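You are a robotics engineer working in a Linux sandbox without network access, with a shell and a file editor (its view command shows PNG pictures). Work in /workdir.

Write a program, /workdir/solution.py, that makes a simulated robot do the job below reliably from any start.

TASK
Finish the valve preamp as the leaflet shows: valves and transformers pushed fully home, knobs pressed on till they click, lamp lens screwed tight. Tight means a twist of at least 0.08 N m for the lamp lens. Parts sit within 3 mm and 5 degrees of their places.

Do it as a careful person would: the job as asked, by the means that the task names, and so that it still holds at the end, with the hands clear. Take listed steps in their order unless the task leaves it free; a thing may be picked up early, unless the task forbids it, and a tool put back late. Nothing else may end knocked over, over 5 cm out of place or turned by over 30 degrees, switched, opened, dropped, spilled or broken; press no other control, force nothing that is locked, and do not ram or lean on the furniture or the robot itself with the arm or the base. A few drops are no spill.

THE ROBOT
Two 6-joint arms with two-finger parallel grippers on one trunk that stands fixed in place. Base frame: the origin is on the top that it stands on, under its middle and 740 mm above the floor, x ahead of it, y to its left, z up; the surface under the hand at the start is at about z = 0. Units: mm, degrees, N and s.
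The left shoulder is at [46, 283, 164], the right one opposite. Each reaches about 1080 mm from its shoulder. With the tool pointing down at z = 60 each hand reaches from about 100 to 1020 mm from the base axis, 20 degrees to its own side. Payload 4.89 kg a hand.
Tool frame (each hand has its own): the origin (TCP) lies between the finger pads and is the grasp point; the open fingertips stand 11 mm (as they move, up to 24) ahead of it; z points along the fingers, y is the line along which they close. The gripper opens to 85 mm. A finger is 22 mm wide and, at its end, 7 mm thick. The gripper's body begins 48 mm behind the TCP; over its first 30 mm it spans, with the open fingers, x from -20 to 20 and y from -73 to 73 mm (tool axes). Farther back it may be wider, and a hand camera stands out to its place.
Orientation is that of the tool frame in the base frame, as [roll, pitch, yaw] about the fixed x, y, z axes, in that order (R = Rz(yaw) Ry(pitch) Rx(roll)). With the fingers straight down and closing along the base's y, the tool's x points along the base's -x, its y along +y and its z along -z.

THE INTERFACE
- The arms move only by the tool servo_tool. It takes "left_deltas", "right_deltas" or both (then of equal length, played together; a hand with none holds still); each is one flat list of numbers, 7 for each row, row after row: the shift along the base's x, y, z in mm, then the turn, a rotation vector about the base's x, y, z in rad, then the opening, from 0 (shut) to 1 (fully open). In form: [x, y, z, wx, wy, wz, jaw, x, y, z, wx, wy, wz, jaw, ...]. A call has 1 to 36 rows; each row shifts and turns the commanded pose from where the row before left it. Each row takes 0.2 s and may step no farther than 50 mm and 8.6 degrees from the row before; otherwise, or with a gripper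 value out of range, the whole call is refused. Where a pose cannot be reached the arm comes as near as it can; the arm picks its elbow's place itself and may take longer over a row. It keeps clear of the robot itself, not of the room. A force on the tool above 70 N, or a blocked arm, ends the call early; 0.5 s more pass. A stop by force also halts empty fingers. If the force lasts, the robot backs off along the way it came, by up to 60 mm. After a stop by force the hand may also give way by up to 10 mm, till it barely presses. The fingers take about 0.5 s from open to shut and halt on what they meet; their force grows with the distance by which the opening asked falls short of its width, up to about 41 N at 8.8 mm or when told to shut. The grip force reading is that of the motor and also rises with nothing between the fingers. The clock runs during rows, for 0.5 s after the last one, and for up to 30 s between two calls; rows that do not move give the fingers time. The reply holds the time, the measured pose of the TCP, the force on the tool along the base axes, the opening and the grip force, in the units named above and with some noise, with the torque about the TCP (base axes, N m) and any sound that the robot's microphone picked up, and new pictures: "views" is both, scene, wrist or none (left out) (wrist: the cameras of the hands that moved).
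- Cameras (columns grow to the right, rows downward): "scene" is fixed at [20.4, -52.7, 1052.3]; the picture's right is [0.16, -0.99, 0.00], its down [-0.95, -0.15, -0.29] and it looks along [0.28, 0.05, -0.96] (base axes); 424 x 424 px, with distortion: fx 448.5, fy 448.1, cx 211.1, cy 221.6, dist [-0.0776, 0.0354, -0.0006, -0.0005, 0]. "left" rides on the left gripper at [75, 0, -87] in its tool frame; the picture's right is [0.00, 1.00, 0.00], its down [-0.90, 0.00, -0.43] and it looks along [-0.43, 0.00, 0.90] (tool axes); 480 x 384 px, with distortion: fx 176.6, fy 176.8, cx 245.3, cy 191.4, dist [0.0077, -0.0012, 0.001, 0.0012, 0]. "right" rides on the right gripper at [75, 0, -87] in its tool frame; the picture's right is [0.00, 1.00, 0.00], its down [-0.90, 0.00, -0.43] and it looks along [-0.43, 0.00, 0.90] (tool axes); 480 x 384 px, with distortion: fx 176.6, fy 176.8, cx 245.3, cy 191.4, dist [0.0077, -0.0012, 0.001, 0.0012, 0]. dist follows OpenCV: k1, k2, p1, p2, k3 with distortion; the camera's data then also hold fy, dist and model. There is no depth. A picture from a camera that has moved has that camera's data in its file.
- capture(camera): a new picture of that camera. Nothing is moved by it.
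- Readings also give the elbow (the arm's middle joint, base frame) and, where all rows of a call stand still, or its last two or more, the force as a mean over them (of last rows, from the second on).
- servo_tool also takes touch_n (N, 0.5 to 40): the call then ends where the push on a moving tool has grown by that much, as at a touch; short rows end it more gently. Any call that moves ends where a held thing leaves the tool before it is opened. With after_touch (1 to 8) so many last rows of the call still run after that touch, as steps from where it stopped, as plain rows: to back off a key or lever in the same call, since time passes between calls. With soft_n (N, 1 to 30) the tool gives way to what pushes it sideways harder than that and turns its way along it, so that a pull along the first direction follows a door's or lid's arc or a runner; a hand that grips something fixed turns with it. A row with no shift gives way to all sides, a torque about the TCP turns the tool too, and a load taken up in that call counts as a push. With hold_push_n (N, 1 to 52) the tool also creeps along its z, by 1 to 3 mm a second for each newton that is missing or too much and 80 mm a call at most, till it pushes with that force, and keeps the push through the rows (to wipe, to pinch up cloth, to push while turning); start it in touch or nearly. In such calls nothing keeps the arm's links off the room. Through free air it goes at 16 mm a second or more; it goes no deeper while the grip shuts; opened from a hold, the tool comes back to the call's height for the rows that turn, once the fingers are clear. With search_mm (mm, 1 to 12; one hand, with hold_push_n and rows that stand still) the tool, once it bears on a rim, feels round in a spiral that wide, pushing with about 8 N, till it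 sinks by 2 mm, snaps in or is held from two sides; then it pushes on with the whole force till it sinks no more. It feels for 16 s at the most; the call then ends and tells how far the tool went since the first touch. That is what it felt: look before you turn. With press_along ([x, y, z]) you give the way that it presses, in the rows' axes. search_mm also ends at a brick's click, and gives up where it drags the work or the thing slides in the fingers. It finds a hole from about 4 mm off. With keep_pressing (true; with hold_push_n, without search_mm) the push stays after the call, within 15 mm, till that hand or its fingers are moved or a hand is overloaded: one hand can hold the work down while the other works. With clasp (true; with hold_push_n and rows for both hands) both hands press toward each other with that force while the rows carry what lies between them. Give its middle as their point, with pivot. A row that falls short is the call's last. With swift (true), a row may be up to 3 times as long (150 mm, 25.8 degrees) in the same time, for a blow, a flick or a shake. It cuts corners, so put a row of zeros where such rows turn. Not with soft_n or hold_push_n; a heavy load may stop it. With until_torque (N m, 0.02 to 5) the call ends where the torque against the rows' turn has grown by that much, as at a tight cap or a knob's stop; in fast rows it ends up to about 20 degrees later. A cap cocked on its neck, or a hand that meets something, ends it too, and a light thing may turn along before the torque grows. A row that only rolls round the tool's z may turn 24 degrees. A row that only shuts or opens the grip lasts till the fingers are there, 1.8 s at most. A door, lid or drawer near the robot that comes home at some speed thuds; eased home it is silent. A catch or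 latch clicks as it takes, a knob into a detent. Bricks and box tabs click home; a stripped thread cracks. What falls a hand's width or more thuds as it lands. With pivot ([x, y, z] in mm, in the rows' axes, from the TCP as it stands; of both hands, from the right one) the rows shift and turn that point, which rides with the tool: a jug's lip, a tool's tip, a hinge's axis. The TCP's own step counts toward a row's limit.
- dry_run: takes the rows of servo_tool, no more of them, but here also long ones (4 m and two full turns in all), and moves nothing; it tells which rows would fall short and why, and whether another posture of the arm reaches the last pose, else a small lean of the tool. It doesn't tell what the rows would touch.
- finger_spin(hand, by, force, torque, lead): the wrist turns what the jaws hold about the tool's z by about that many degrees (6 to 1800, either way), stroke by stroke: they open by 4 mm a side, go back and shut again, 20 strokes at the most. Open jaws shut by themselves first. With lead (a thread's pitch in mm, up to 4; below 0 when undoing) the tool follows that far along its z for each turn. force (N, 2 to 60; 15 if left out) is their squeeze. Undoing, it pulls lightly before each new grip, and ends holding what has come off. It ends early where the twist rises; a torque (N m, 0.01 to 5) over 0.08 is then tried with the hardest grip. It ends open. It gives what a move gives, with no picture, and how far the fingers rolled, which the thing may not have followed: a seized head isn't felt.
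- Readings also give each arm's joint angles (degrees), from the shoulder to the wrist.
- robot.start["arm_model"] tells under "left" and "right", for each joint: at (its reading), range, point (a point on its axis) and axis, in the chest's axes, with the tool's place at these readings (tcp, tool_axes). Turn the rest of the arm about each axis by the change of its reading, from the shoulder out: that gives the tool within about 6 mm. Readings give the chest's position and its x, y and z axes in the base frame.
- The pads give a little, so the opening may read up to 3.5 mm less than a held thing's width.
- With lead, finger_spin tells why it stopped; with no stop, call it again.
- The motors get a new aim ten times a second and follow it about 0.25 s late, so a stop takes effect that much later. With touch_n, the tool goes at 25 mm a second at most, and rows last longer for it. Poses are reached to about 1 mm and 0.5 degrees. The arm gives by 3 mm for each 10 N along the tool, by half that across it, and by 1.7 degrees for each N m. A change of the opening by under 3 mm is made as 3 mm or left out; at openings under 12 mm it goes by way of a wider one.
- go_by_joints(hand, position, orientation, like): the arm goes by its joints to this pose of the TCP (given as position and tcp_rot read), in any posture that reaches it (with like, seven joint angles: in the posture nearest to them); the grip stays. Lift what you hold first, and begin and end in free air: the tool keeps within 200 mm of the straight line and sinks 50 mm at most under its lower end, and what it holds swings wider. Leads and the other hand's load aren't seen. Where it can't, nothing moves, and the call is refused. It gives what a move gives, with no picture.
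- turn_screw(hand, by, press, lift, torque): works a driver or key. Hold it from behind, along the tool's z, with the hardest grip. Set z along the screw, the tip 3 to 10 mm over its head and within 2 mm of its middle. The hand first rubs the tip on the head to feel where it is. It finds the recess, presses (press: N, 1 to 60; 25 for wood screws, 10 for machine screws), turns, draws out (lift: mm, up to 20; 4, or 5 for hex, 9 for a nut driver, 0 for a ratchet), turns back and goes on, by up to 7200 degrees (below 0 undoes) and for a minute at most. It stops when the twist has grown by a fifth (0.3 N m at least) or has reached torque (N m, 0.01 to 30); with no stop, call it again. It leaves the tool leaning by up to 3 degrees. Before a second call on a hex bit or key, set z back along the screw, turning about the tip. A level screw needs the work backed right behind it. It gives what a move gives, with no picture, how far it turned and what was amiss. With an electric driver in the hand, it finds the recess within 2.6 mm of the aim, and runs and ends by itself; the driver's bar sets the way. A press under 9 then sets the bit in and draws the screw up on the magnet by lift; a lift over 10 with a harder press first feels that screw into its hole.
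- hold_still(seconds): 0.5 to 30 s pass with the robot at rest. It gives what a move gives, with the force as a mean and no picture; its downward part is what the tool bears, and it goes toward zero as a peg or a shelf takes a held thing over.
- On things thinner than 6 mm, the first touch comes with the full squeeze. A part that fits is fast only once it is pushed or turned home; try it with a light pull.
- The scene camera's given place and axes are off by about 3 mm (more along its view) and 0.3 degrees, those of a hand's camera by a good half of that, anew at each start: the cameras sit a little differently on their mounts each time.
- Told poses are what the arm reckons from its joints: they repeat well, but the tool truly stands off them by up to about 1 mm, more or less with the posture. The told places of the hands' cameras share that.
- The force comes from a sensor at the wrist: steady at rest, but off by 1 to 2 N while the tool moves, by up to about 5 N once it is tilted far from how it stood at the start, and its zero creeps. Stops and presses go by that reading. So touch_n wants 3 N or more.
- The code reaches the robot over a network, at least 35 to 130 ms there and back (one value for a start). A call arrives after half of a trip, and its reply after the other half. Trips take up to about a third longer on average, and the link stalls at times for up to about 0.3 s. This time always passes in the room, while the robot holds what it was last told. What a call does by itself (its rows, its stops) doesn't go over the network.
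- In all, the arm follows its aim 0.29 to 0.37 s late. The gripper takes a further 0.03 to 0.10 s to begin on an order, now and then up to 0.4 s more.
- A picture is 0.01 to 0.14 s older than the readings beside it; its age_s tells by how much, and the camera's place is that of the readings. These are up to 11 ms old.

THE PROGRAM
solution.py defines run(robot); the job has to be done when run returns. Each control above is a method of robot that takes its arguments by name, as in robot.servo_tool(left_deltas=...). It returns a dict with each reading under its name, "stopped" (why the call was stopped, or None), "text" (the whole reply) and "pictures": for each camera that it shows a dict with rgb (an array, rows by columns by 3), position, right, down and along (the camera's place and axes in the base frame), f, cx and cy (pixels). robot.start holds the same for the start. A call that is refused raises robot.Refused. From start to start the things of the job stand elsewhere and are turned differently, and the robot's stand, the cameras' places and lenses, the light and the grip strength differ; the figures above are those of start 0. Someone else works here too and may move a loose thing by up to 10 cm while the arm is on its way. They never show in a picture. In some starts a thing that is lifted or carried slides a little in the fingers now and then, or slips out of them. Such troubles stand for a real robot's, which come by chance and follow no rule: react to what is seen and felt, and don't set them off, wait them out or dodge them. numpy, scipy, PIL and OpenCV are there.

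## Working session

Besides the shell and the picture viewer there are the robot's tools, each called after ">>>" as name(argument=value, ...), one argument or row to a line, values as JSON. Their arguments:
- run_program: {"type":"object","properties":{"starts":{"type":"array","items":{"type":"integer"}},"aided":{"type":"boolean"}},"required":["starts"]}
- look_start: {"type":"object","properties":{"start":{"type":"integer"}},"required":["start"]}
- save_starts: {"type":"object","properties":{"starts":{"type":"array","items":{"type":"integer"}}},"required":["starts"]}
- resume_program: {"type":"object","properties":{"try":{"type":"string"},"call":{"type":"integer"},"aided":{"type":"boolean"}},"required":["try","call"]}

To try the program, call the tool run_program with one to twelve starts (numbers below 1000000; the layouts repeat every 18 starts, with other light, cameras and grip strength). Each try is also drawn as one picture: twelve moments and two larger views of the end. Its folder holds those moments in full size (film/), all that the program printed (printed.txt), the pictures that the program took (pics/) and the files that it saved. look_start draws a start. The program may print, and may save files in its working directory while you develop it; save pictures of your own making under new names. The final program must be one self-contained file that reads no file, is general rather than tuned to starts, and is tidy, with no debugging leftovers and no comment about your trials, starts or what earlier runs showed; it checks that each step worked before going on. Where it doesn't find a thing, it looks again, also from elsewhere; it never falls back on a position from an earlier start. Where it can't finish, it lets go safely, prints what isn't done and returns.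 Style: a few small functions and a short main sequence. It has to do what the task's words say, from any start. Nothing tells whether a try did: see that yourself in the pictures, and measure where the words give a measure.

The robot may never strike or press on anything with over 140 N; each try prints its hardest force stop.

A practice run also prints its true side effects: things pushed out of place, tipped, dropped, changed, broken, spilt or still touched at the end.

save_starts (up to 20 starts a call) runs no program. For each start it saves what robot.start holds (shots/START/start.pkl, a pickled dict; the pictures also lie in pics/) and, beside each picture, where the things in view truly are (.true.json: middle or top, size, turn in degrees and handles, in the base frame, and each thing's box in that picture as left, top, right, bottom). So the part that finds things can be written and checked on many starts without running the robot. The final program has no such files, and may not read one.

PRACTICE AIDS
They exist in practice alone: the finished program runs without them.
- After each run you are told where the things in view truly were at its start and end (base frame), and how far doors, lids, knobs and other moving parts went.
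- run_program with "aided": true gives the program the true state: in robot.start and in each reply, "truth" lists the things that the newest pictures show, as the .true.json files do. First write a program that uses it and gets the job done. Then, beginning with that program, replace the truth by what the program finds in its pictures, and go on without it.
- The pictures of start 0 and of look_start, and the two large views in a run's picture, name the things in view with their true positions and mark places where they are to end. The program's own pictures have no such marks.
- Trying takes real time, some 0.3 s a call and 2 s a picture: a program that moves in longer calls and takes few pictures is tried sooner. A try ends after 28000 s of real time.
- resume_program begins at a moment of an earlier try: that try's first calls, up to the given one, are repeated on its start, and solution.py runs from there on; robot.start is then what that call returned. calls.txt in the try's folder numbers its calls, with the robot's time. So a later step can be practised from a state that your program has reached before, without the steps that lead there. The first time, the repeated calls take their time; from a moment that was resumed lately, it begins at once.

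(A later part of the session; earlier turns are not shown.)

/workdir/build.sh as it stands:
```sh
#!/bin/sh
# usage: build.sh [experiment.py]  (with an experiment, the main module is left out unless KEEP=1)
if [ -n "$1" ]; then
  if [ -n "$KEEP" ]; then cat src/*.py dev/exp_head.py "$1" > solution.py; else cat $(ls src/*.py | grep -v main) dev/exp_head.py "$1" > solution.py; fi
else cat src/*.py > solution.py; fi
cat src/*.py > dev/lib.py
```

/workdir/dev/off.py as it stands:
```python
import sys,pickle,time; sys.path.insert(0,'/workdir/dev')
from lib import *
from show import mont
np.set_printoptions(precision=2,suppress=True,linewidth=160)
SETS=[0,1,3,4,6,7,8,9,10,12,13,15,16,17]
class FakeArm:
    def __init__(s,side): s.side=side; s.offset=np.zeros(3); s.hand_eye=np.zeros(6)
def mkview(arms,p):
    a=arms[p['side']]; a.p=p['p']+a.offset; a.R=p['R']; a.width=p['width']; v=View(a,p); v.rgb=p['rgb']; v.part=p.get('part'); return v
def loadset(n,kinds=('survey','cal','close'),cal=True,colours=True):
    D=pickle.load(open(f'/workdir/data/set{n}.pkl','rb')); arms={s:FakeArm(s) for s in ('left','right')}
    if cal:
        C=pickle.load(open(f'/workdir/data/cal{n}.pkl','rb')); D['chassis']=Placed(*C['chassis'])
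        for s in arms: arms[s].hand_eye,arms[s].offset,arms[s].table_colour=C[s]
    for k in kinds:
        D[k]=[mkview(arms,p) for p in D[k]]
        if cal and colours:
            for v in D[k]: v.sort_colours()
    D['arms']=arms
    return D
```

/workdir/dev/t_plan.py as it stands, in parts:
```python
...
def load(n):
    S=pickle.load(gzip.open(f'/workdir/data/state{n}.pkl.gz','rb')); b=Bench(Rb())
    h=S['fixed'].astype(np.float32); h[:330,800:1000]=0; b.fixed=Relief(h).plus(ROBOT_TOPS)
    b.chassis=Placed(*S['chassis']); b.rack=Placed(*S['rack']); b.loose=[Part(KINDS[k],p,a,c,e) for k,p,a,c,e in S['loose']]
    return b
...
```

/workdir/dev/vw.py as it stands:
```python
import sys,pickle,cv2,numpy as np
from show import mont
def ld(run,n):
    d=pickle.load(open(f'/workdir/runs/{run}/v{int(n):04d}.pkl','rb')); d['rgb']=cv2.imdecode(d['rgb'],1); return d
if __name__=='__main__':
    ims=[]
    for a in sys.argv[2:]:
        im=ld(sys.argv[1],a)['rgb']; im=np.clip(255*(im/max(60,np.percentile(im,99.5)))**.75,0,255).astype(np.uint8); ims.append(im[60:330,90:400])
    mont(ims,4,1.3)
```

>>> run_program(
  starts=[0,5,7],
  aided=true,
)

```text
start 0: the program ran to its end; ended at 317 s after 174 calls; force stops 0; side effects: none; picture: runs/020_start0/film.png
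truly, at the start (base frame, mm): tall glass valve middle [465.0, -95.0, 62.0], turned -90.0 degrees; short glass valve middle [283.0, -70.0, 19.0], turned 169.0 degrees; short glass valve middle [196.0, -70.0, 16.0], turned -170.0 degrees; transformer module middle [486.0, 76.0, 17.0], turned -110.0 degrees; metal valve middle [287.0, 5.0, 19.0], turned 118.0 degrees; metal valve middle [314.0, -207.0, 16.0], turned -160.0 degrees; transformer module middle [572.0, -221.0, 17.0], turned -176.0 degrees; control knob middle [125.0, -1.0, 10.0], turned 14.0 degrees; control knob middle [224.0, 62.0, 10.0], turned 69.0 degrees; control knob middle [57.0, -69.0, 10.0], turned 136.0 degrees; lamp lens middle [175.0, 74.0, 10.0], turned -156.0 degrees; leaflet middle [634.0, 90.0, 133.0], turned -90.0 degrees; preamp chassis middle [350.0, 205.0, 52.0], turned -90.0 degrees; tweeter middle [470.0, -275.0, 12.0], turned -90.0 degrees; felt block middle [470.0, -365.0, 13.0], turned -90.0 degrees; woofer middle [380.0, -275.0, 19.0], turned -90.0 degrees
truly, at the end (base frame, mm): tall glass valve middle [405.0, 235.0, 94.0], turned 91.0 degrees; short glass valve middle [283.0, -70.0, 19.0], turned 169.0 degrees; short glass valve middle [196.0, -70.0, 16.0], turned -170.0 degrees; transformer module middle [486.0, 76.0, 17.0], turned -110.0 degrees; metal valve middle [287.0, 5.0, 19.0], turned 118.0 degrees; metal valve middle [314.0, -207.0, 16.0], turned -160.0 degrees; transformer module middle [572.0, -221.0, 17.0], turned -176.0 degrees; control knob middle [125.0, -1.0, 10.0], turned 14.0 degrees; control knob middle [224.0, 62.0, 10.0], turned 69.0 degrees; control knob middle [57.0, -69.0, 10.0], turned 136.0 degrees; lamp lens middle [175.0, 74.0, 10.0],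 turned -156.0 degrees; leaflet middle [634.0, -500.0, 133.0], turned -90.0 degrees; speaker cabinet middle [341.0, -500.0, 50.0], turned -90.0 degrees; felt block middle [470.0, -365.0, 13.0], turned -90.0 degrees; crossover board middle [380.0, -365.0, 14.0], turned -90.0 degrees; baffle board middle [390.0, -670.0, 27.0], turned -90.0 degrees
Setback: the right arm fell short
Setback: there is no way to get at a tall glass valve
Setback: there is no way to get at a tall glass valve
Setback: there is no way to get at a tall glass valve
Setback: there is no way to get at a tall glass valve
Setback: there is no way to get at a tall glass valve
Not done: tall glass valve (RECTIFIER), short glass valve (DRIVER), short glass valve (OUTPUT), metal valve (GAIN A), metal valve (GAIN B), red transformer (MIC IN), blue transformer (LINE OUT), knob (first shaft), knob (second shaft), knob (third shaft), lamp lens (POWER)

start 5: the program ran to its end; ended at 301 s after 170 calls; force stops 0; side effects: none; picture: runs/020_start5/film.png
truly, at the start (base frame, mm): tall glass valve middle [415.0, -45.0, 62.0], turned -90.0 degrees; short glass valve middle [215.0, -176.0, 16.0], turned -44.0 degrees; short glass valve middle [73.0, -78.0, 16.0], turned 164.0 degrees; transformer module middle [80.0, 90.0, 17.0], turned -153.0 degrees; metal valve middle [311.0, -169.0, 16.0], turned -84.0 degrees; metal valve middle [125.0, -179.0, 16.0], turned 55.0 degrees; transformer module middle [382.0, -166.0, 17.0], turned -174.0 degrees; control knob middle [64.0, 168.0, 10.0], turned -75.0 degrees; control knob middle [495.0, -127.0, 10.0], turned -120.0 degrees; control knob middle [225.0, 15.0, 14.0], turned -173.0 degrees; lamp lens middle [114.0, -2.0,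 10.0], turned 39.0 degrees; leaflet middle [583.0, 140.0, 133.0], turned -90.0 degrees; leaflet middle [584.0, -450.0, 133.0], turned -90.0 degrees; felt block middle [420.0, -315.0, 13.0], turned -90.0 degrees; tweeter middle [420.0, -225.0, 12.0], turned -90.0 degrees; crossover board middle [330.0, -315.0, 14.0], turned -90.0 degrees
truly, at the end (base frame, mm): tall glass valve middle [355.0, 285.0, 94.0], turned 91.0 degrees; short glass valve middle [215.0, -176.0, 16.0], turned -44.0 degrees; short glass valve middle [73.0, -78.0, 16.0], turned 164.0 degrees; transformer module middle [80.0, 90.0, 17.0], turned -153.0 degrees; metal valve middle [311.0, -169.0, 16.0], turned -84.0 degrees; metal valve middle [125.0, -179.0, 16.0], turned 55.0 degrees; transformer module middle [382.0, -166.0, 17.0], turned -174.0 degrees; control knob middle [64.0, 168.0, 10.0], turned -75.0 degrees; control knob middle [495.0, -127.0, 10.0], turned -120.0 degrees; control knob middle [225.0, 15.0, 14.0], turned -173.0 degrees; lamp lens middle [114.0, -2.0, 10.0], turned 39.0 degrees; leaflet middle [584.0, -450.0, 133.0], turned -90.0 degrees; speaker cabinet middle [291.0, -450.0, 50.0], turned -90.0 degrees; yellow band t-shirt middle [528.0, 695.0, 35.0], its own corners (two of the hem, then the upper outer ends) [[609.0, 690.0, 2.0], [533.0, 672.0, 1.0], [512.0, 793.0, 1.0], [589.0, 622.0, 3.0]], the middle of its top edge [436.0, 748.0, 2.0], 17% lying open; baffle board middle [340.0, -620.0, 27.0], turned -90.0 degrees; felt block middle [420.0, -315.0, 13.0], turned -90.0 degrees
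Setback: the right arm fell short
Setback: there is no way to get at a tall glass valve
Setback: there is no way to get at a tall glass valve
Setback: there is no way to get at a tall glass valve
Setback: there is no way to get at a tall glass valve
Setback: there is no way to get at a tall glass valve
Not done: tall glass valve (RECTIFIER), short glass valve (DRIVER), short glass valve (OUTPUT), metal valve (GAIN A), metal valve (GAIN B), red transformer (MIC IN), blue transformer (LINE OUT), knob (first shaft), knob (second shaft), knob (third shaft), lamp lens (POWER)

start 7: the program ran to its end; ended at 1288 s after 1226 calls; force stops 5, the hardest at 70 N; side effects: none; picture: runs/020_start7/film.png
truly, at the start (base frame, mm): tall glass valve middle [465.0, -95.0, 62.0], turned -90.0 degrees; short glass valve middle [461.0, 53.0, 15.0], turned -22.0 degrees; short glass valve middle [520.0, 27.0, 15.0], turned 8.0 degrees; transformer module middle [327.0, 24.0, 17.0], turned -1.0 degrees; metal valve middle [465.0, -35.0, 39.0], turned -90.0 degrees; metal valve middle [403.0, -155.0, 39.0], turned -90.0 degrees; transformer module middle [162.0, -100.0, 17.0], turned 57.0 degrees; control knob middle [269.0, -69.0, 14.0], turned -170.0 degrees; control knob middle [204.0, -186.0, 10.0], turned 64.0 degrees; control knob middle [541.0, -166.0, 10.0], turned 95.0 degrees; lamp lens middle [483.0, 129.0, 10.0], turned 3.0 degrees; leaflet middle [634.0, 90.0, 133.0], turned -90.0 degrees; leaflet middle [634.0, -500.0, 133.0], turned -90.0 degrees; tweeter middle [470.0, -275.0, 12.0], turned -90.0 degrees; felt block middle [470.0, -365.0, 13.0], turned -90.0 degrees; preamp chassis middle [350.0, 205.0, 52.0], turned -90.0 degrees
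truly, at the end (base frame, mm): tall glass valve middle [355.0, 245.0, 72.0], turned 52.0 degrees; short glass valve middle [117.0, 154.0, 16.0], turned 12.0 degrees; short glass valve middle [405.0, 168.0, 80.0], turned -135.0 degrees; metal valve middle [465.0, -35.0, 39.0], turned -90.0 degrees; metal valve middle [403.0, -155.0, 39.0], turned -90.0 degrees; transformer module middle [162.0, -98.0, 17.0], turned 142.0 degrees; control knob middle [204.0, -186.0, 10.0], turned 64.0 degrees; control knob middle [541.0, -166.0, 10.0], turned 95.0 degrees; lamp lens middle [483.0, 129.0, 10.0], turned 3.0 degrees; leaflet middle [634.0, -500.0, 133.0], turned -90.0 degrees; speaker cabinet middle [341.0, -500.0, 50.0], turned -90.0 degrees; felt block middle [470.0, -365.0, 13.0], turned -90.0 degrees; crossover board middle [380.0, -365.0, 14.0], turned -90.0 degrees; baffle board middle [390.0, -670.0, 27.0], turned -90.0 degrees; thumb nut middle [285.0, -390.0, 7.0], turned 90.0 degrees; tweeter middle [470.0, -275.0, 12.0], turned -90.0 degrees
Setback: the right arm fell short
Setback: the right arm was stopped: stopped in row 21 (right hand): the force on the tool passed its limit at 70 N (the readings are from after the stop); the commanded pose is now the measured one
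Setback: the right arm was stopped: stopped in row 22 (right hand): the force on the tool passed its limit at 70 N (the readings are from after the stop); the commanded pose is now the measured one
Setback: the right arm was stopped: stopped in row 22 (right hand): the force on the tool passed its limit at 70 N (the readings are from after the stop); the commanded pose is now the measured one
Setback: the right arm was stopped: stopped in row 22 (right hand): the force on the tool passed its limit at 70 N (the readings are from after the stop); the commanded pose is now the measured one
Setback: the right arm was stopped: stopped in row 22 (right hand): the force on the tool passed its limit at 70 N (the readings are from after the stop); the commanded pose is now the measured one
Not done: short glass valve (DRIVER), short glass valve (OUTPUT), metal valve (GAIN A), metal valve (GAIN B), red transformer (MIC IN), blue transformer (LINE OUT), knob (first shaft), knob (second shaft), knob (third shaft), lamp lens (POWER)
```

```bash
cd /workdir; cat runs/020_start0/log.txt; cut -c1-220 runs/020_start7/log.txt | head -120; cat /tmp/plan.txt
```

```text
 116  184 stock chassis (348.9 204.3 0.6) -0.06 rack (368.5 -95.9 0.0) off (-2.0 -0.7 -0.0) 11 tal(463 -96 62); blu(570 -221 17); red(484 75 17); sho(281 -72 20); sho(195 -71 16); met(312 -206 16); met(286 6 16); lam(174 73 10); kno(222 61 10); kno(123 -2 10); kno(56 -70 10)
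 116  184 ===== tall glass valve RECTIFIER real 199
 131  242 inspect r tall (464 -96 62) ax(0.00 0.00 1.00) c0.29 e0.42 moved (0.1 -0.0 0.0) err(-1.4 -0.7 0.0) tilt0
 132  242 WAY r tall (464 -96 62) ax(0.00 0.00 1.00) c0.29 e0.42 room8 lean0 at78 open56 fin r
 140  259  last look (0.1 1.0 0.0) c0.27 e0.39 err(-1.4 -0.7 0.0) tilt0
 143  268  take r w 42.9 of 42.4 miss (0.0 0.2 0.8) F (-0.7 -0.7 2.1) held (-0.2 -0.0 23.2) (-0.00 0.00 -1.00)
 148  281  chassis 1 score 0.63 (348.2 204.3 0.6) 0.09 moved 1.0
 148  281  plug r roll -38 err(-0.0 -0.0 -0.2) tilt0
 153  291    r (404.1 234.5 128.4) F (-0.3 -0.1 -0.7) w 42.9 stopped in row 13 (right hand): touch
 154  295    r (404.0 234.3 123.6) F (0.5 0.2 -0.7) w 42.9 stopped in row 17 (right hand): the torque grew by the amount asked; the commanded pose is now the measured one
 154  295  pressed 5 foot (404.3 234.7 44.4)
 155  298    r (404.2 234.8 117.6) F (-6.5 -5.8 35.2) w 42.9 heard: snap
 155  298  pressed 36 foot (404.7 235.7 38.4)
 162  308 !!! SETBACK the right arm fell short
 162  308 RECOVER
 162  308 ===== tall glass valve RECTIFIER real 291
 166  315 !!! SETBACK there is no way to get at a tall glass valve
 166  315 RECOVER
 166  315 ===== tall glass valve RECTIFIER real 296
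 168  315 !!! SETBACK there is no way to get at a tall glass valve
 168  315 RECOVER
 168  315 ===== tall glass valve RECTIFIER real 296
 170  315 !!! SETBACK there is no way to get at a tall glass valve
 170  315 RECOVER
 170  315 ===== tall glass valve RECTIFIER real 297
 172  315 !!! SETBACK there is no way to get at a tall glass valve
 172  315 RECOVER
 172  315 ===== tall glass valve RECTIFIER real 297
 174  315 !!! SETBACK there is no way to get at a tall glass valve
 174  315 !!! SETBACK too many setbacks
 174  315 end real 298
 117  182 stock chassis (350.9 205.2 -0.4) 0.18 rack (370.1 -94.9 0.0) off (0.5 0.8 -1.5) 11 met(403 -155 39); tal(465 -95 62); met(465 -35 39); blu(163 -99 17); red(328 24 16); sho(462 54 15); sho(523 28 14); lam(484 13
 117  182 ===== tall glass valve RECTIFIER real 183
 132  239 inspect r tall (466 -95 62) ax(0.00 0.00 1.00) c0.29 e0.38 moved (1.2 -0.5 0.0) err(1.3 -0.2 0.0) tilt0
 133  239 WAY r tall (466 -95 62) ax(0.00 0.00 1.00) c0.29 e0.38 room8 lean0 at78 open56 fin r
 141  257  last look (-0.6 1.8 0.0) c0.24 e0.36 err(1.3 -0.2 0.0) tilt0
 144  265  take r w 42.9 of 42.4 miss (0.1 0.1 0.4) F (0.3 0.3 -0.3) held (-0.2 -0.0 22.8) (0.00 0.00 -1.00)
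 149  278  chassis 1 score 0.64 (350.2 205.2 -0.4) 0.33 moved 0.9
 149  278  plug r roll -38 err(-1.6 0.6 -0.5) tilt4
 153  286    r (404.9 235.4 130.1) F (0.7 0.7 0.3) w 42.3 stopped in row 11 (right hand): touch
 154  293    r (404.7 234.9 130.0) F (-0.8 -0.1 5.4) w 42.3 
 154  293  pressed 5 foot (404.4 235.0 51.2)
 159  302    r (403.5 232.0 129.9) F (0.5 0.8 0.2) w 42.3 stopped in row 12 (right hand): touch
 160  309    r (404.0 231.7 128.9) F (-0.3 0.1 4.3) w 42.3 
 160  309  pressed 5 foot (404.1 231.7 50.1)
 163  316    r (406.6 238.8 129.7) F (0.3 0.5 -0.4) w 42.3 stopped in row 12 (right hand): touch
 164  322    r (406.1 239.4 128.8) F (-0.8 0.6 3.9) w 42.3 
 164  322  pressed 5 foot (406.0 239.0 50.0)
 169  332    r (401.9 237.6 129.6) F (0.4 0.7 0.1) w 42.3 stopped in row 12 (right hand): touch
 170  338    r (402.0 236.8 129.3) F (-1.7 -0.8 6.2) w 42.3 
 170  338  pressed 5 foot (401.8 236.6 50.5)
 175  348    r (409.2 233.7 129.2) F (0.2 0.6 0.1) w 42.3 stopped in row 12 (right hand): touch
 176  355    r (409.6 234.0 128.9) F (-0.9 0.2 5.8) w 42.3 
 176  355  pressed 5 foot (409.6 233.5 50.1)
 181  364    r (402.3 229.1 129.0) F (0.4 0.7 0.2) w 42.3 stopped in row 12 (right hand): touch
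 182  371    r (401.8 229.3 128.6) F (-0.6 -0.6 5.3) w 42.3 
 182  371  pressed 5 foot (402.0 229.2 49.8)
 187  380    r (407.1 241.8 129.0) F (0.6 0.6 -0.2) w 42.3 stopped in row 12 (right hand): touch
 188  388    r (403.6 241.0 127.5) F (0.7 1.3 -0.1) w 42.3 stopped in row 25 (right hand): the torque grew by the amount asked; the commanded pose is now the measured one
 188  388  pressed 5 foot (402.1 240.8 48.7)
 189  391    r (404.1 243.9 122.6) F (-3.0 3.6 32.7) w 42.3 
 189  391  pressed 36 foot (403.1 244.8 43.8)
 190  392    r (404.2 242.6 122.7) F (0.2 1.1 1.2) w 42.3 stopped in row 2 (right hand): touch
 201  407  HOME err(50.0 -9.5 21.6) tilt84
 201  407 ===== short glass valve DRIVER real 372
 216  438 inspect r short(462 54 15) ax(0.37 0.93 -0.03) c0.67 e0.42 moved (0.7 -0.3 -0.4) err(1.3 0.8 -0.1) tilt92
 227  472 inspect r short(522 28 14) ax(-0.13 0.99 -0.07) c0.65 e0.41 moved (0.3 0.3 -0.7) err(2.1 0.7 -1.2) tilt92
 228  472 WAY r short(522 28 14) ax(-0.13 0.99 -0.07) c0.65 e0.41 room8 lean4 at46 open17 slide(-13 10 0)
 236  497  last look (-0.7 -0.3 0.0) c0.30 e0.33 err(2.1 0.7 -1.2) tilt92
 237  500    r (521.9 33.9 50.8) F (-0.4 0.4 0.6) w 17.7 stopped in row 8 (right hand): touch
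 238  502    r (510.1 43.1 48.7) F (2.4 -1.2 5.7) w 18.0 
 253  536 inspect l short(513 37 15) ax(-0.14 0.99 -0.03) c0.68 e0.43 moved (1.8 0.8 1.4) err(1.3 0.8 -0.8) tilt92
 254  536 WAY l short(513 37 15) ax(-0.14 0.99 -0.03) c0.68 e0.43 room3 lean18 at41 open36 fin r
 262  548  last look (0.3 0.2 -0.0) c0.46 e0.35 err(1.3 0.8 -0.8) tilt92
 265  554  take l w 28.7 of 28.8 miss (-0.8 -0.0 0.9) F (-0.2 -0.6 0.7) held (4.2 -0.0 19.8) (-0.97 0.00 0.26)
 278  582  take r w 28.4 of 28.8 miss (0.2 0.0 0.1) F (2.9 -5.9 -0.2) held (0.3 0.0 25.9) (-0.00 -0.00 -1.00)
 286  598  chassis 1 score 0.54 (350.1 205.1 -0.4) 0.28 moved 0.1
 286  598  plug r roll -26 err(0.3 1.0 -1.4) tilt1
 291  608    r (406.0 169.3 115.6) F (0.7 1.0 -0.6) w 28.4 stopped in row 13 (right hand): touch
 292  612    r (405.4 169.0 111.8) F (0.5 0.3 -0.9) w 28.4 stopped in row 16 (right hand): the torque grew by the amount asked; the commanded pose is now the measured one
 292  612  pressed 5 foot (405.3 169.2 43.9)
 293  615    r (405.1 169.4 103.0) F (-7.1 -9.0 34.4) w 28.4 heard: snap
 293  615  pressed 36 foot (405.2 169.9 35.1)
 300  624 !!! SETBACK the right arm fell short
 300  624 RECOVER
 300  624 ===== short glass valve DRIVER real 557
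 305  631 WAY r short(462 54 15) ax(0.37 0.93 -0.03) c0.67 e0.42 room5 lean12 at64 open17 slide(22 9 0)
 313  645  last look (-1.1 0.3 -0.0) c0.63 e0.41 err(1.3 0.8 -0.1) tilt92
 314  647    r (476.7 73.4 47.6) F (0.5 -0.4 -0.6) w 17.1 stopped in row 9 (right hand): touch
 315  650    r (498.7 82.5 47.1) F (-2.5 -1.8 7.3) w 18.0 
 332  684 inspect l short(485 63 16) ax(0.38 0.93 -0.04) c0.69 e0.39 moved (2.8 0.6 0.6) err(0.9 0.6 -0.5) tilt92
 333  684 WAY l short(485 63 16) ax(0.38 0.93 -0.04) c0.69 e0.39 room8 lean12 at52 open43 fin r
 341  701  last look (-0.5 0.2 0.0) c0.65 e0.40 err(0.9 0.6 -0.5) tilt92
 344  706  take l w 28.7 of 28.8 miss (-0.6 0.1 -0.3) F (-0.9 0.2 0.0) held (9.8 -0.0 15.4) (-1.00 -0.00 -0.00)
 357  734  take r w 28.4 of 28.8 miss (0.2 0.3 0.2) F (2.6 -4.7 -0.3) held (0.3 -0.0 25.8) (0.00 -0.00 -1.00)
 364  750    r (407.9 171.0 174.5) F (0.1 -1.8 1.8) w 28.4 stops so far: 1, the hardest at 70 N / stopped in row 21 (right hand): the force on the tool passed its limit at 70 N (the readings are from after the stop); the
 364  750 !!! SETBACK the right arm was stopped: stopped in row 21 (right hand): the force on the tool passed its limit at 70 N (the readings are from after the stop); the commanded pose is now the measured one
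 364  750 RECOVER
 365  750   dry r right hand would fall short: row 9, 10, 11, 12, 13, 14, 15, 16, 17, 18 (row 9: the arm would meet the other ar
 366  750   dry r right hand would fall short: row 8, 9, 10, 11, 12, 13, 14, 15, 16, 17 (row 8: the arm would meet the other arm
 367  750   dry r right hand would fall short: row 7, 8, 9, 10, 11, 12, 13, 14, 15, 16, 17 (row 7: the arm would meet the other 
 368  750   dry r right hand would fall short: row 10, 11, 12, 13, 14, 15, 16, 17, 18 (row 10: the arm would meet the other arm;
 369  750   dry r right hand would fall short: row 8, 9, 10, 11, 12, 13, 14, 15, 16, 17 (row 8: the arm would meet the other arm
 370  750   dry r right hand would fall short: row 8, 9, 10, 11, 12, 13, 14, 15, 16, 17 (row 8: the arm would meet the other arm
 371  750   dry r right hand would fall short: row 9, 10, 11, 12, 13, 14, 15, 16 (row 9: the arm would meet the other arm; short
 372  750   dry r right hand would fall short: row 11, 12, 13, 14, 15, 16 (row 11: the arm would meet the other arm; short by 17
 373  750   dry r right hand would fall short: row 8, 9, 10, 11, 12, 13, 14, 15 (row 8: the arm would meet the other arm; short 
 374  750   dry r right hand would fall short: row 8, 9, 10, 11, 12, 13, 14, 15, 16 (row 8: the arm would meet the other arm; sh
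 375  750   dry r right hand would fall short: row 7, 8, 9, 10, 11, 12, 13, 14, 15, 16 (row 7: the arm would meet the other arm;
 376  750   dry r right hand would fall short: row 10, 11, 12, 13, 14, 15, 16, 17 (row 10: the arm would meet the other arm; sho
 377  750   dry r right hand would fall short: row 12, 13, 14, 15, 16, 17, 18 (row 12: the arm would meet the other arm; short b
 378  750   dry r right hand would fall short: row 13, 14, 15, 16, 17, 18 (row 13: the arm would meet the other arm; short by 25
 380  760    r (125.6 158.6 109.7) F (2.8 -4.4 0.1) w 28.4 stops so far: 1, the hardest at 70 N
 381  761    r (125.6 158.4 74.8) F (2.6 -4.4 -0.1) w 28.4 stops so far: 1, the hardest at 70 N
 382  766    r (116.7 158.2 48.5) F (2.7 -4.2 -0.3) w 28.4 the right forearm leant on something, up to 76 N / hardest press of base, trunk or arm so far: 73 N / stops so far: 2, the hardest at 70 N / stopped in row 18 (r
 383  767    r (116.9 158.2 48.2) F (2.8 -4.4 0.1) w 38.0 hardest press of base, trunk or arm so far: 73 N / stops so far: 2, the hardest at 70 N
 384  768    r (116.9 158.2 48.2) F (2.7 -4.1 -0.1) w 38.0 hardest press of base, trunk or arm so far: 73 N / stops so far: 2, the hardest at 70 N
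 384  768  put down short(111 180 36) ax(0.22 -0.84 0.50) c0.69 e0.39
 384  768 ===== short glass valve DRIVER real 674
 386  776    r (455.6 -475.3 300.5) F (0.3 0.4 -0.9) w 38.0 hardest press of base, trunk or arm so far: 73 N / stops so far: 2, the hardest at 70 N
 387  778    r (455.6 -475.1 300.4) F (0.4 0.4 -0.9) w 38.0 hardest press of base, trunk or arm so far: 73 N / stops so far: 2, the hardest at 70 N
 390  778   dry r right hand would fall short: row 11, 12, 13, 14, 15 (row 11: the arm would meet the other arm; short by 11.0 m
 391  778   dry r right hand would fall short: row 11, 12, 13, 14, 15 (row 11: the arm would meet the other arm; short by 10.0 m
 392  778   dry r right hand would fall short: row 11, 12, 13, 14, 15 (row 11: the arm would meet the other arm; short by 8.0 mm
 393  778   dry r right hand would fall short: row 11, 12, 13, 14, 15 (row 11: the arm would meet the other arm; short by 57.0 m
 394  778   dry r right hand would fall short: row 11, 12, 13, 14, 15 (row 11: the arm would meet the other arm; short by 11.0 m
 395  778   dry r right hand would fall short: row 11, 12, 13, 14, 15 (row 11: the arm would meet the other arm; short by 58.0 m
 396  778   dry r right hand would fall short: row 11, 12, 13, 14, 15 (row 11: the arm would meet the other arm; short by 54.0 m
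 397  778   dry r right hand would fall short: row 12, 13, 14, 15 (row 12: the arm would meet the other arm; short by 62.0 mm an
 398  778   dry r right hand would fall short: row 11, 12, 13, 14, 15 (row 11: the arm would meet the other arm; short by 10.0 m
 399  778   dry r right hand would fall short: row 10, 11, 12, 13, 14, 15 (row 10: the arm would meet the other arm; short by 11
 400  778   dry r right hand would fall short: row 11, 12, 13, 14, 15 (row 11: the arm would meet the other arm; short by 53.0 m
 401  778   dry r right hand would fall short: row 12, 13, 14, 15 (row 12: the arm would meet the other arm; short by 60.0 mm an
 402  778   dry r right hand would fall short: row 11, 12, 13, 14, 15 (row 11: the arm would meet the other arm; short by 8.0 mm
 403  778   dry r right hand would fall short: row 10, 11, 12, 13, 14, 15 (row 10: the arm would meet the other arm; short by 11
 404  778   dry r right hand would fall short: row 11, 12, 13, 14, 15 (row 11: the arm would meet the other arm; short by 57.0 m
 405  778   dry r right hand would fall short: row 11, 12, 13, 14, 15 (row 11: the arm would meet the other arm; short by 52.0 m
 406  778   dry r right hand would fall short: row 11, 12, 13, 14 (row 11: the arm would meet the other arm; short by 52.0 mm an
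 407  778   dry r right hand would fall short: row 11, 12, 13, 14, 15 (row 11: the arm would meet the other arm; short by 58.0 m
 408  778   dry r right hand would fall short: row 10, 11, 12, 13, 14, 15 (row 10: the arm would meet the other arm; short by 10
 409  778   dry r right hand would fall short: row 11, 12, 13, 14, 15 (row 11: the arm would meet the other arm; short by 54.0 m
 410  778   dry r right hand would fall short: row 12, 13, 14, 15 (row 12: the arm would meet the other arm; short by 62.0 mm an
 411  778   dry r right hand would fall short: row 10, 11, 12, 13, 14, 15 (row 10: the arm would meet the other arm; short by 11
 412  778   dry r right hand would fall short: row 10, 11, 12, 13, 14, 15 (row 10: the arm would meet the other arm; short by 7.
 413  778   dry r right hand would fall short: row 12, 13, 14, 15 (row 12: the arm would meet the other arm; short by 18.0 mm an
 414  778   dry r right hand would fall short: row 11, 12, 13, 14, 15 (row 11: the arm would meet the other arm; short by 53.0 m
 415  778   dry r right hand would fall short: row 12, 13, 14, 15 (row 12: the arm would meet the other arm; short by 60.0 mm an
 416  778   dry r right hand would fall short: row 12, 13, 14, 15, 16, 17 (row 12: the arm would meet the other arm; short by 44
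 417  778   dry r right hand would fall short: row 10, 11, 12, 13, 14, 15 (row 10: the arm would meet the other arm; short by 5.
 418  778   dry r right hand would fall short: row 11, 12, 13, 14 (row 11: the arm would meet the other arm; short by 12.0 mm an
 419  778   dry r right hand would fall short: row 10, 11, 12, 13, 14, 15 (row 10: the arm would meet the other arm; short by 11
11 13s/1 lay75 | sho@281,-30 l room8 lean13 | sho@351,25 r room5 lean13 slide[-96.   0.] | sho@264,25 l room3 lean10 out[-12.   0.] | met@558,-150 r room5 lean25 slide[ -0. -32.] | met@558,-179 r room5 lean5 carry[175. 165.] | MIC IN room3 | lay75 | blu@407,-210 l room3 lean25 | turn[-45, 45]
12 14s/2 lay75 | L:GAIN A | met@504,116 r room3 lean12 carry[ 152. -148.] | MIC IN room3 | lay75 | red@443,-121 r room3 lean12 | L:MIC IN | L:first shaft | L:second shaft | kno@98,2 r room8 lean15 carry[ 143. -157.] | turn[-45, 45]
13 15s/2 lay75 | met@372,-218 r room5 lean12 slide[-79.  15.] | met@301,-205 l room3 lean2 | met@433,-258 r room5 lean17 carry[153. 193.] out[ 0. 12.] | L:GAIN B | red@485,24 r room5 lean25 carry[165. 240.] | MIC IN room3 | lay75 | L:MIC IN | L:second shaft | turn[-45, 45]
14 10s/1 lay75 | sho@284,-102 r room8 lean26 | L:DRIVER | L:GAIN B | MIC IN room3 | lay75 | blu@479,32 l room3 lean12 | kno@371,-203 r room5 lean0 | kno@368,16 r room5 lean0 | L:third shaft | turn[-45, 45]
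15 12s/1 lay75 | L:RECTIFIER | sho@489,81 l room5 lean14 | sho@279,74 r room5 lean14 slide[-22. -10.] | sho@260,64 l room5 lean1 | met@286,-108 l room5 lean18 | met@599,-118 r room3 lean12 carry[205. -55.] | MIC IN room3 | lay75 | turn[-45, 45]
16 15s/1 lay75 | sho@284,45 l room8 lean13 | met@433,-199 r room5 lean14 slide[ 0. 24.] | met@433,-178 r room3 lean8 carry[ 136. -184.] | MIC IN room3 | lay75 | kno@376,63 r room5 lean0 carry[162. 163.] | kno@251,-31 r room8 lean0 carry[160. 160.] | turn[-45, 45]
17 14s/1 lay75 | sho@388,124 r room5 lean14 slide[-110.    0.] | sho@289,124 r room8 lean26 slide[-40.   4.] | sho@253,127 l room5 lean7 out[ -6. -10.] | L:GAIN B | MIC IN room3 | lay75 | L:MIC IN | L:first shaft | turn[-45, 45]
```

```bash
cd /workdir; sed -n 150,165p runs/020_start0/calls.txt | cut -c1-330; grep -v "   dry" runs/020_start7/log.txt | cut -c1-200 | sed -n 75,130p; python - <<E
import pickle
v=pickle.load(open('runs/020_start7/v0149.pkl','rb'))
for t in v['truth']:
    if 'tall' in t['name']: print(t)
E
```

```text
150 285.3 s servo_tool
151 286.6 s servo_tool
152 287.9 s servo_tool
153 291.2 s servo_tool
154 295.3 s servo_tool
155 298.4 s servo_tool
156 300.4 s servo_tool
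157 301.5 s servo_tool
158 302.6 s servo_tool
159 303.8 s servo_tool
160 304.9 s servo_tool
161 305.1 s dry_run
162 308.0 s servo_tool
163 308.1 s dry_run
164 315.0 s servo_tool
165 315.2 s dry_run
 386  776    r (455.6 -475.3 300.5) F (0.3 0.4 -0.9) w 38.0 hardest press of base, trunk or arm so far: 73 N / stops so far: 2, the hardest at 70 N
 387  778    r (455.6 -475.1 300.4) F (0.4 0.4 -0.9) w 38.0 hardest press of base, trunk or arm so far: 73 N / stops so far: 2, the hardest at 70 N
 546  794    l (342.1 702.2 301.9) F (0.2 -0.3 -0.6) w 39.1 hardest press of base, trunk or arm so far: 73 N / stops so far: 2, the hardest at 70 N
 547  795    l (342.1 702.2 301.9) F (0.2 -0.1 -0.6) w 85.3 hardest press of base, trunk or arm so far: 73 N / stops so far: 2, the hardest at 70 N
 548  797    l (342.1 702.2 301.9) F (0.3 -0.5 -0.8) w 85.3 hardest press of base, trunk or arm so far: 73 N / stops so far: 2, the hardest at 70 N
 550  804    l (106.0 183.7 120.7) F (0.2 -0.3 -0.5) w 85.3 hardest press of base, trunk or arm so far: 73 N / stops so far: 2, the hardest at 70 N
 553  810    l (116.0 177.8 120.6) F (-0.5 -0.3 0.0) w 85.3 hardest press of base, trunk or arm so far: 73 N / stops so far: 2, the hardest at 70 N
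 556  818    l (107.0 174.3 120.2) F (0.0 -0.5 -0.7) w 85.3 hardest press of base, trunk or arm so far: 73 N / stops so far: 2, the hardest at 70 N
 557  819    l (107.0 174.3 120.2) F (0.1 -0.6 -0.8) w 85.3 hardest press of base, trunk or arm so far: 73 N / stops so far: 2, the hardest at 70 N
 558  819 inspect l short(120 171 15) ax(0.22 -0.97 -0.05) c0.48 e0.37 moved (9.1 -9.0 -20.7) err(0.1 -0.0 -0.9) tilt92
 559  819 WAY l short(120 171 15) ax(0.22 -0.97 -0.05) c0.48 e0.37 room8 lean3 at25 open46 fin r
 560  822    l (107.0 174.3 120.2) F (0.1 -0.6 -0.8) w 45.2 hardest press of base, trunk or arm so far: 73 N / stops so far: 2, the hardest at 70 N
 561  823    l (107.0 174.3 120.2) F (0.0 -0.6 -0.6) w 45.2 hardest press of base, trunk or arm so far: 73 N / stops so far: 2, the hardest at 70 N
 563  829    l (115.4 184.3 78.1) F (0.1 -0.5 -0.1) w 45.2 hardest press of base, trunk or arm so far: 73 N / stops so far: 2, the hardest at 70 N
 564  830    l (116.9 183.8 77.0) F (-0.1 -0.3 0.0) w 45.2 hardest press of base, trunk or arm so far: 73 N / stops so far: 2, the hardest at 70 N
 565  832    l (116.9 183.5 78.1) F (-0.4 -0.1 -0.2) w 45.2 hardest press of base, trunk or arm so far: 73 N / stops so far: 2, the hardest at 70 N
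 566  833    l (116.8 183.5 78.1) F (-0.4 0.1 -0.1) w 45.2 hardest press of base, trunk or arm so far: 73 N / stops so far: 2, the hardest at 70 N
 567  833  last look (1.0 0.6 0.0) c0.38 e0.34 err(0.1 -0.0 -0.9) tilt92
 568  837    l (115.3 185.8 33.1) F (0.1 -0.1 -0.6) w 45.2 hardest press of base, trunk or arm so far: 73 N / stops so far: 2, the hardest at 70 N
 569  838    l (115.2 185.8 33.0) F (0.3 -0.1 -0.7) w 31.9 hardest press of base, trunk or arm so far: 73 N / stops so far: 2, the hardest at 70 N
 570  839    l (115.2 185.8 33.0) F (0.0 -0.1 -0.7) w 31.9 hardest press of base, trunk or arm so far: 73 N / stops so far: 2, the hardest at 70 N
 570  839  take l w 31.9 of 31.6 miss (-0.8 -0.1 -0.1) F (0.0 -0.1 -0.7) held (-17.1 0.0 15.5) (-1.00 0.00 -0.00)
 571  841    l (114.9 185.4 73.7) F (0.2 -0.4 -1.6) w 31.9 hardest press of base, trunk or arm so far: 73 N / stops so far: 2, the hardest at 70 N
 572  843    r (455.7 -475.1 300.4) F (0.2 0.4 -1.0) w 55.1 hardest press of base, trunk or arm so far: 73 N / stops so far: 2, the hardest at 70 N
 573  844    r (455.7 -475.1 300.4) F (0.3 0.3 -1.0) w 55.1 hardest press of base, trunk or arm so far: 73 N / stops so far: 2, the hardest at 70 N
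 575  848    l (191.7 -68.2 110.1) F (1.8 0.6 0.5) w 31.9 hardest press of base, trunk or arm so far: 73 N / stops so far: 2, the hardest at 70 N
 577  853    r (234.5 -183.6 209.3) F (1.7 -3.5 0.0) w 55.1 hardest press of base, trunk or arm so far: 73 N / stops so far: 2, the hardest at 70 N
 578  855    r (221.6 -150.0 174.1) F (2.1 -3.5 -0.2) w 55.1 hardest press of base, trunk or arm so far: 73 N / stops so far: 2, the hardest at 70 N
 579  856    r (222.4 -148.7 174.0) F (2.1 -3.5 0.0) w 55.1 hardest press of base, trunk or arm so far: 73 N / stops so far: 2, the hardest at 70 N
 580  857    r (222.8 -149.6 174.1) F (1.7 -3.2 -0.3) w 55.1 hardest press of base, trunk or arm so far: 73 N / stops so far: 2, the hardest at 70 N
 581  862    r (205.2 -105.6 127.8) F (1.8 -3.6 -0.2) w 55.1 hardest press of base, trunk or arm so far: 73 N / stops so far: 2, the hardest at 70 N
 582  863    r (205.4 -106.1 127.7) F (2.4 -4.1 -0.2) w 28.4 hardest press of base, trunk or arm so far: 73 N / stops so far: 2, the hardest at 70 N
 583  864    r (205.4 -106.1 127.7) F (2.3 -3.8 -0.5) w 28.4 hardest press of base, trunk or arm so far: 73 N / stops so far: 2, the hardest at 70 N
 583  864  take r w 28.4 of 28.8 miss (-1.0 0.1 -0.2) F (2.3 -3.8 -0.5) held (-0.8 -0.0 25.4) (-0.00 -0.00 -1.00)
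 584  865    l (191.7 -68.1 110.2) F (1.8 0.3 0.9) w 42.3 hardest press of base, trunk or arm so far: 73 N / stops so far: 2, the hardest at 70 N
 585  867    l (191.7 -68.1 110.2) F (1.7 0.4 1.1) w 42.3 hardest press of base, trunk or arm so far: 73 N / stops so far: 2, the hardest at 70 N
 586  868    l (172.6 -16.0 167.3) F (1.9 -0.3 0.1) w 42.3 hardest press of base, trunk or arm so far: 73 N / stops so far: 2, the hardest at 70 N
 588  875    l (342.5 702.5 301.6) F (0.5 -0.5 -0.3) w 42.3 hardest press of base, trunk or arm so far: 73 N / stops so far: 2, the hardest at 70 N
 590  880    r (407.0 171.0 175.3) F (-0.8 -2.5 2.4) w 28.1 hardest press of base, trunk or arm so far: 73 N / stops so far: 3, the hardest at 70 N / stopped in row 22 (right hand): the force on the t
 590  880 !!! SETBACK the right arm was stopped: stopped in row 22 (right hand): the force on the tool passed its limit at 70 N (the readings are from after the stop); the commanded pose is now the me
 590  880 RECOVER
 606  890    r (126.2 159.7 109.7) F (3.1 -4.9 -0.2) w 28.1 hardest press of base, trunk or arm so far: 73 N / stops so far: 3, the hardest at 70 N
 607  891    r (126.3 159.7 75.3) F (3.2 -4.6 0.0) w 28.1 hardest press of base, trunk or arm so far: 73 N / stops so far: 3, the hardest at 70 N
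 608  896    r (119.0 155.2 50.2) F (2.7 -4.6 0.0) w 28.1 the right forearm leant on something, up to 77 N / hardest press of base, trunk or arm so far: 75 N / stops so far: 4, the hardest at 70 N / s
 609  897    r (118.9 155.3 50.2) F (2.8 -5.0 0.2) w 38.0 hardest press of base, trunk or arm so far: 75 N / stops so far: 4, the hardest at 70 N
 610  898    r (118.9 155.3 50.2) F (2.9 -4.9 0.0) w 38.0 hardest press of base, trunk or arm so far: 75 N / stops so far: 4, the hardest at 70 N
 610  898  put down short(113 176 37) ax(0.22 -0.84 0.49) c0.48 e0.37
 610  898 ===== short glass valve DRIVER real 831
 612  906    r (455.7 -475.4 300.2) F (-0.1 0.0 -1.3) w 38.0 hardest press of base, trunk or arm so far: 75 N / stops so far: 4, the hardest at 70 N
 613  907    r (455.7 -475.3 300.2) F (0.0 0.2 -1.1) w 38.0 hardest press of base, trunk or arm so far: 75 N / stops so far: 4, the hardest at 70 N
 753  922    l (342.5 702.3 301.5) F (-0.2 -0.7 -0.2) w 42.3 hardest press of base, trunk or arm so far: 75 N / stops so far: 4, the hardest at 70 N
 754  923    l (342.5 702.3 301.5) F (-0.3 -0.6 -0.2) w 85.3 hardest press of base, trunk or arm so far: 75 N / stops so far: 4, the hardest at 70 N
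 755  924    l (342.6 702.3 301.5) F (-0.3 -0.8 -0.2) w 85.3 hardest press of base, trunk or arm so far: 75 N / stops so far: 4, the hardest at 70 N
 757  932    l (108.6 179.8 121.4) F (-0.4 -0.2 0.1) w 85.3 hardest press of base, trunk or arm so far: 75 N / stops so far: 4, the hardest at 70 N
 760  938    l (114.5 169.7 121.4) F (-0.1 -0.2 -0.6) w 85.3 hardest press of base, trunk or arm so far: 75 N / stops so far: 4, the hardest at 70 N
 763  946    l (117.4 179.2 120.7) F (-0.3 -0.7 -0.3) w 85.3 hardest press of base, trunk or arm so far: 75 N / stops so far: 4, the hardest at 70 N
{'name': 'tall glass valve', 'centre': [407.0, 235.0, 129.0], 'size': [43.0, 43.0, 112.0], 'yaw': 86.0, 'tilt': 4, 'foot_top_z': [71.0, 187.0]}
```

View /workdir/runs/020_start7/film.png

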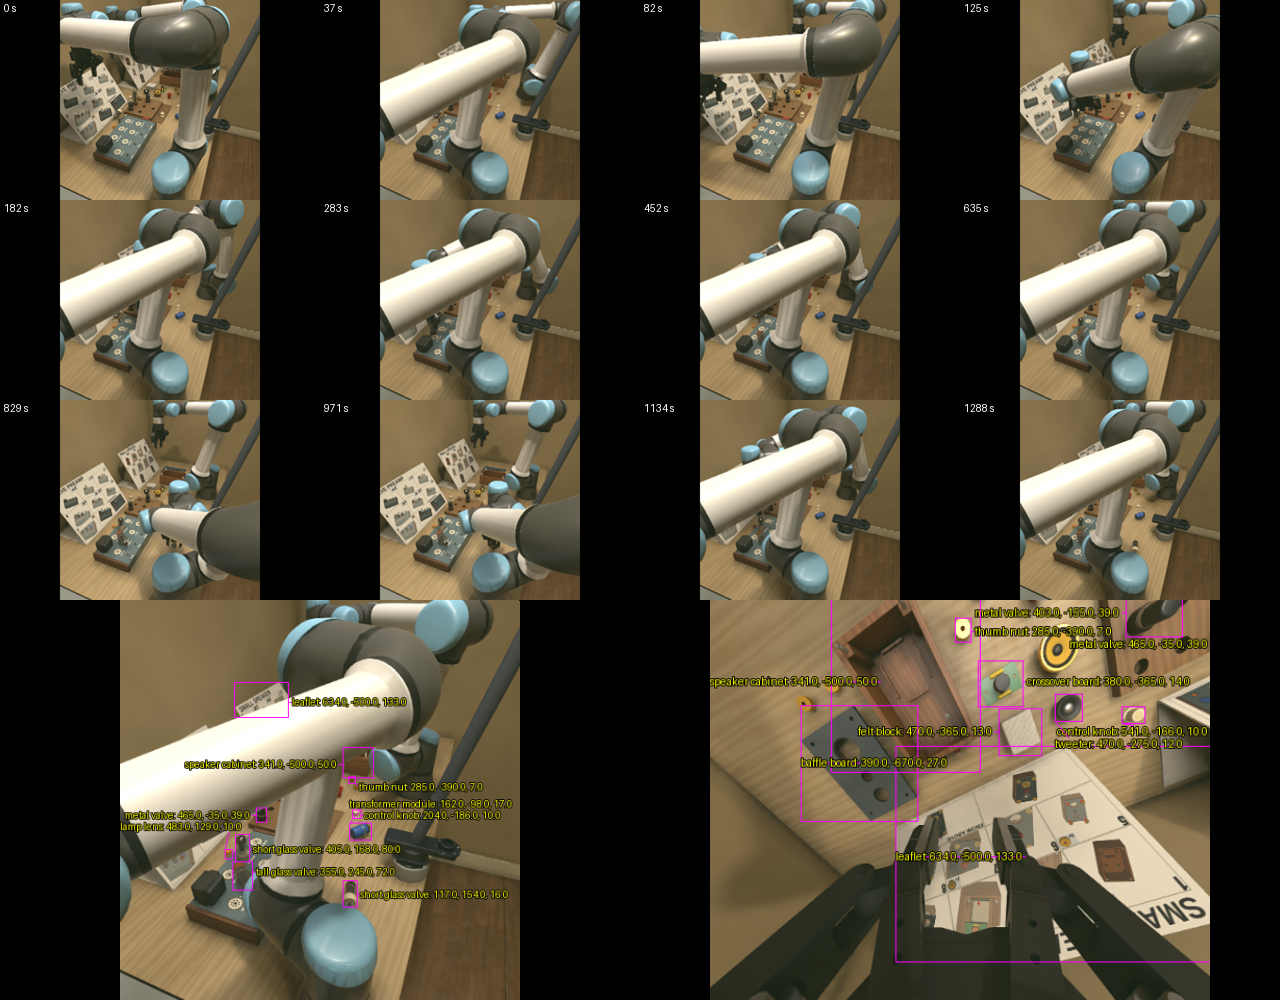

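```bash
cd /workdir; cat dev/e5.py | head -40; cat dev/rv.py; cat > dev/e6.py <<'E'
START=pickle.load(open('/workdir/shots/0/start.pkl','rb')) if False else None
def run(robot):
    print([k for k in robot.start])
    def show(r,tag): print(tag,r['right_position'],r['right_contact_force'],r['right_moment'],r['right_width'],r['stopped'])
    show(robot.start,'start')
    S=lambda rows,**k: robot.servo_tool(right_deltas=np.ravel(rows).tolist(),**k)
    z=lambda o:[0,0,0,0,0,0,o]
    show(S([z(0)]*3),'still')
    show(S([z(53/85)]),'open'); show(S([z(53/85)]*2),'open')
    show(S([[0,0,10,0,0,0,53/85]]*3+[z(53/85)]*2),'up30')
    show(S([[0,0,10,0,0,0,53/85]]*3+[z(53/85)]*2),'up30')
    show(S([[0,0,10,0,0,0,1]]*3+[z(1)]*2),'up30')
E
./build.sh dev/e6.py
```

```text
def run(robot):
    b=Bench(robot); A,Lf=b.arms; b.park(Lf); A.grip(60)
    goto(A,(464,-95.4,200),DOWN); A.follow([(np.array([464,-95.4,85.]),DOWN)],15); A.settle(np.array([464,-95.4,85.]),DOWN); A.grip(0)
    A.shift(100*Z); c=np.array([404.1,234.4,0]); goto(A,c+185*Z,DOWN)
    def yaw():
        t=[t for t in snap(A)[1] if 'tall' in t['name']][0]; return t['centre'],t['yaw'],t['tilt']
    for d in (0,4,8,12,16,22,45,90,-45,-90,-135):
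        R=turn(Z,d)@DOWN
        A.follow([(c+140*Z,R)]); A.settle(c+136*Z,R); A.feel(c+116*Z,R,5,step=1.5); print(d,A.p,'foot',round(A.p[2]-79,1),A.force,yaw()); A.shift((140-A.p[2])*Z,8)
    for d,step,push in ((-20,1,5),(-30,2,5),(-70,3,8)):
        R=turn(Z,d)@DOWN
        A.follow([(c+140*Z,R)]); A.settle(c+136*Z,R); A.feel(c+116*Z,R,4,step=1.5); st(A,None,'on')
        r=A.servo(A.still(2)+[np.r_[0,0,0,0,0,np.radians(step),0]]*(34 if step<2 else 25),hold_push_n=push,until_torque=0.12); st(A,r,f'turned {d} {step}'); print(r['right_moment'],r['right_tcp_rot'],yaw(),[ (t['centre'],t['yaw']) for t in snap(A)[1] if 'chassis' in t['name']])
        A.shift((140-A.p[2])*Z,8)
    A.shift(40*Z); goto(A,(250,-60,230),DOWN)
    R=frame(unit(Y-0.2*Z),X); goto(A,(250,-60,230),R)
    for k,d in enumerate((95,120)):
        R2=frame(unit(-Y-0.7*Z),X); 
        if R2[2,0]<0: R2=frame(unit(-Y-0.7*Z),-X)
        foot=A.p+79*A.R[:,2]; p=foot-d*R2@CAMERA_SIGHT-R2@CAMERA_MOUNT+ (30*Z if k==0 else 0*Z)
        goto(Lf,p+60*Y,R2); Lf.follow([(p,R2)],10); snap(Lf,f'foot{k}'); Lf.shift(60*Y)
from off import *
from vw import ld
import gzip,glob
KINDS={k.name:k for k in KIT}
class Rb: start=pickle.load(open('/workdir/shots/0/start.pkl','rb'))
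def bench_of(run):
    S=pickle.load(gzip.open(f'/workdir/runs/{run}/state.pkl.gz','rb')); b=Bench(Rb())
    b.fixed=Relief(S['fixed'].astype(np.float32)); b.chassis=Placed(*S['chassis']); b.rack=Placed(*S['rack']); b.deck=S['deck']
    b.loose,b.fitted=([Part(KINDS[k],p,a,c,e) for k,p,a,c,e in S[n]] for n in ('loose','fitted'))
    for a in b.arms: a.hand_eye,a.offset,a.table_colour=S['arms'][a.side]
    return b
def view_of(b,run,n):
    d=ld(run,n); a=b.arms[d['side']=='left']; o=b.partner(a); a.p,a.R,a.width=d['p']+a.offset,d['R'],d['width']; o.p,o.R,o.width=d['other']
    a.held,o.held=(h and Part(KINDS[h[0]],h[1],h[2]) for h in d['held'])
    v=View(a,d); v.hide_hand(o); v.sort_colours(); v.truth=d['truth']; return v
def numbers(run): return [int(f[-8:-4]) for f in sorted(glob.glob(f'/workdir/runs/{run}/v*.pkl'))]
```

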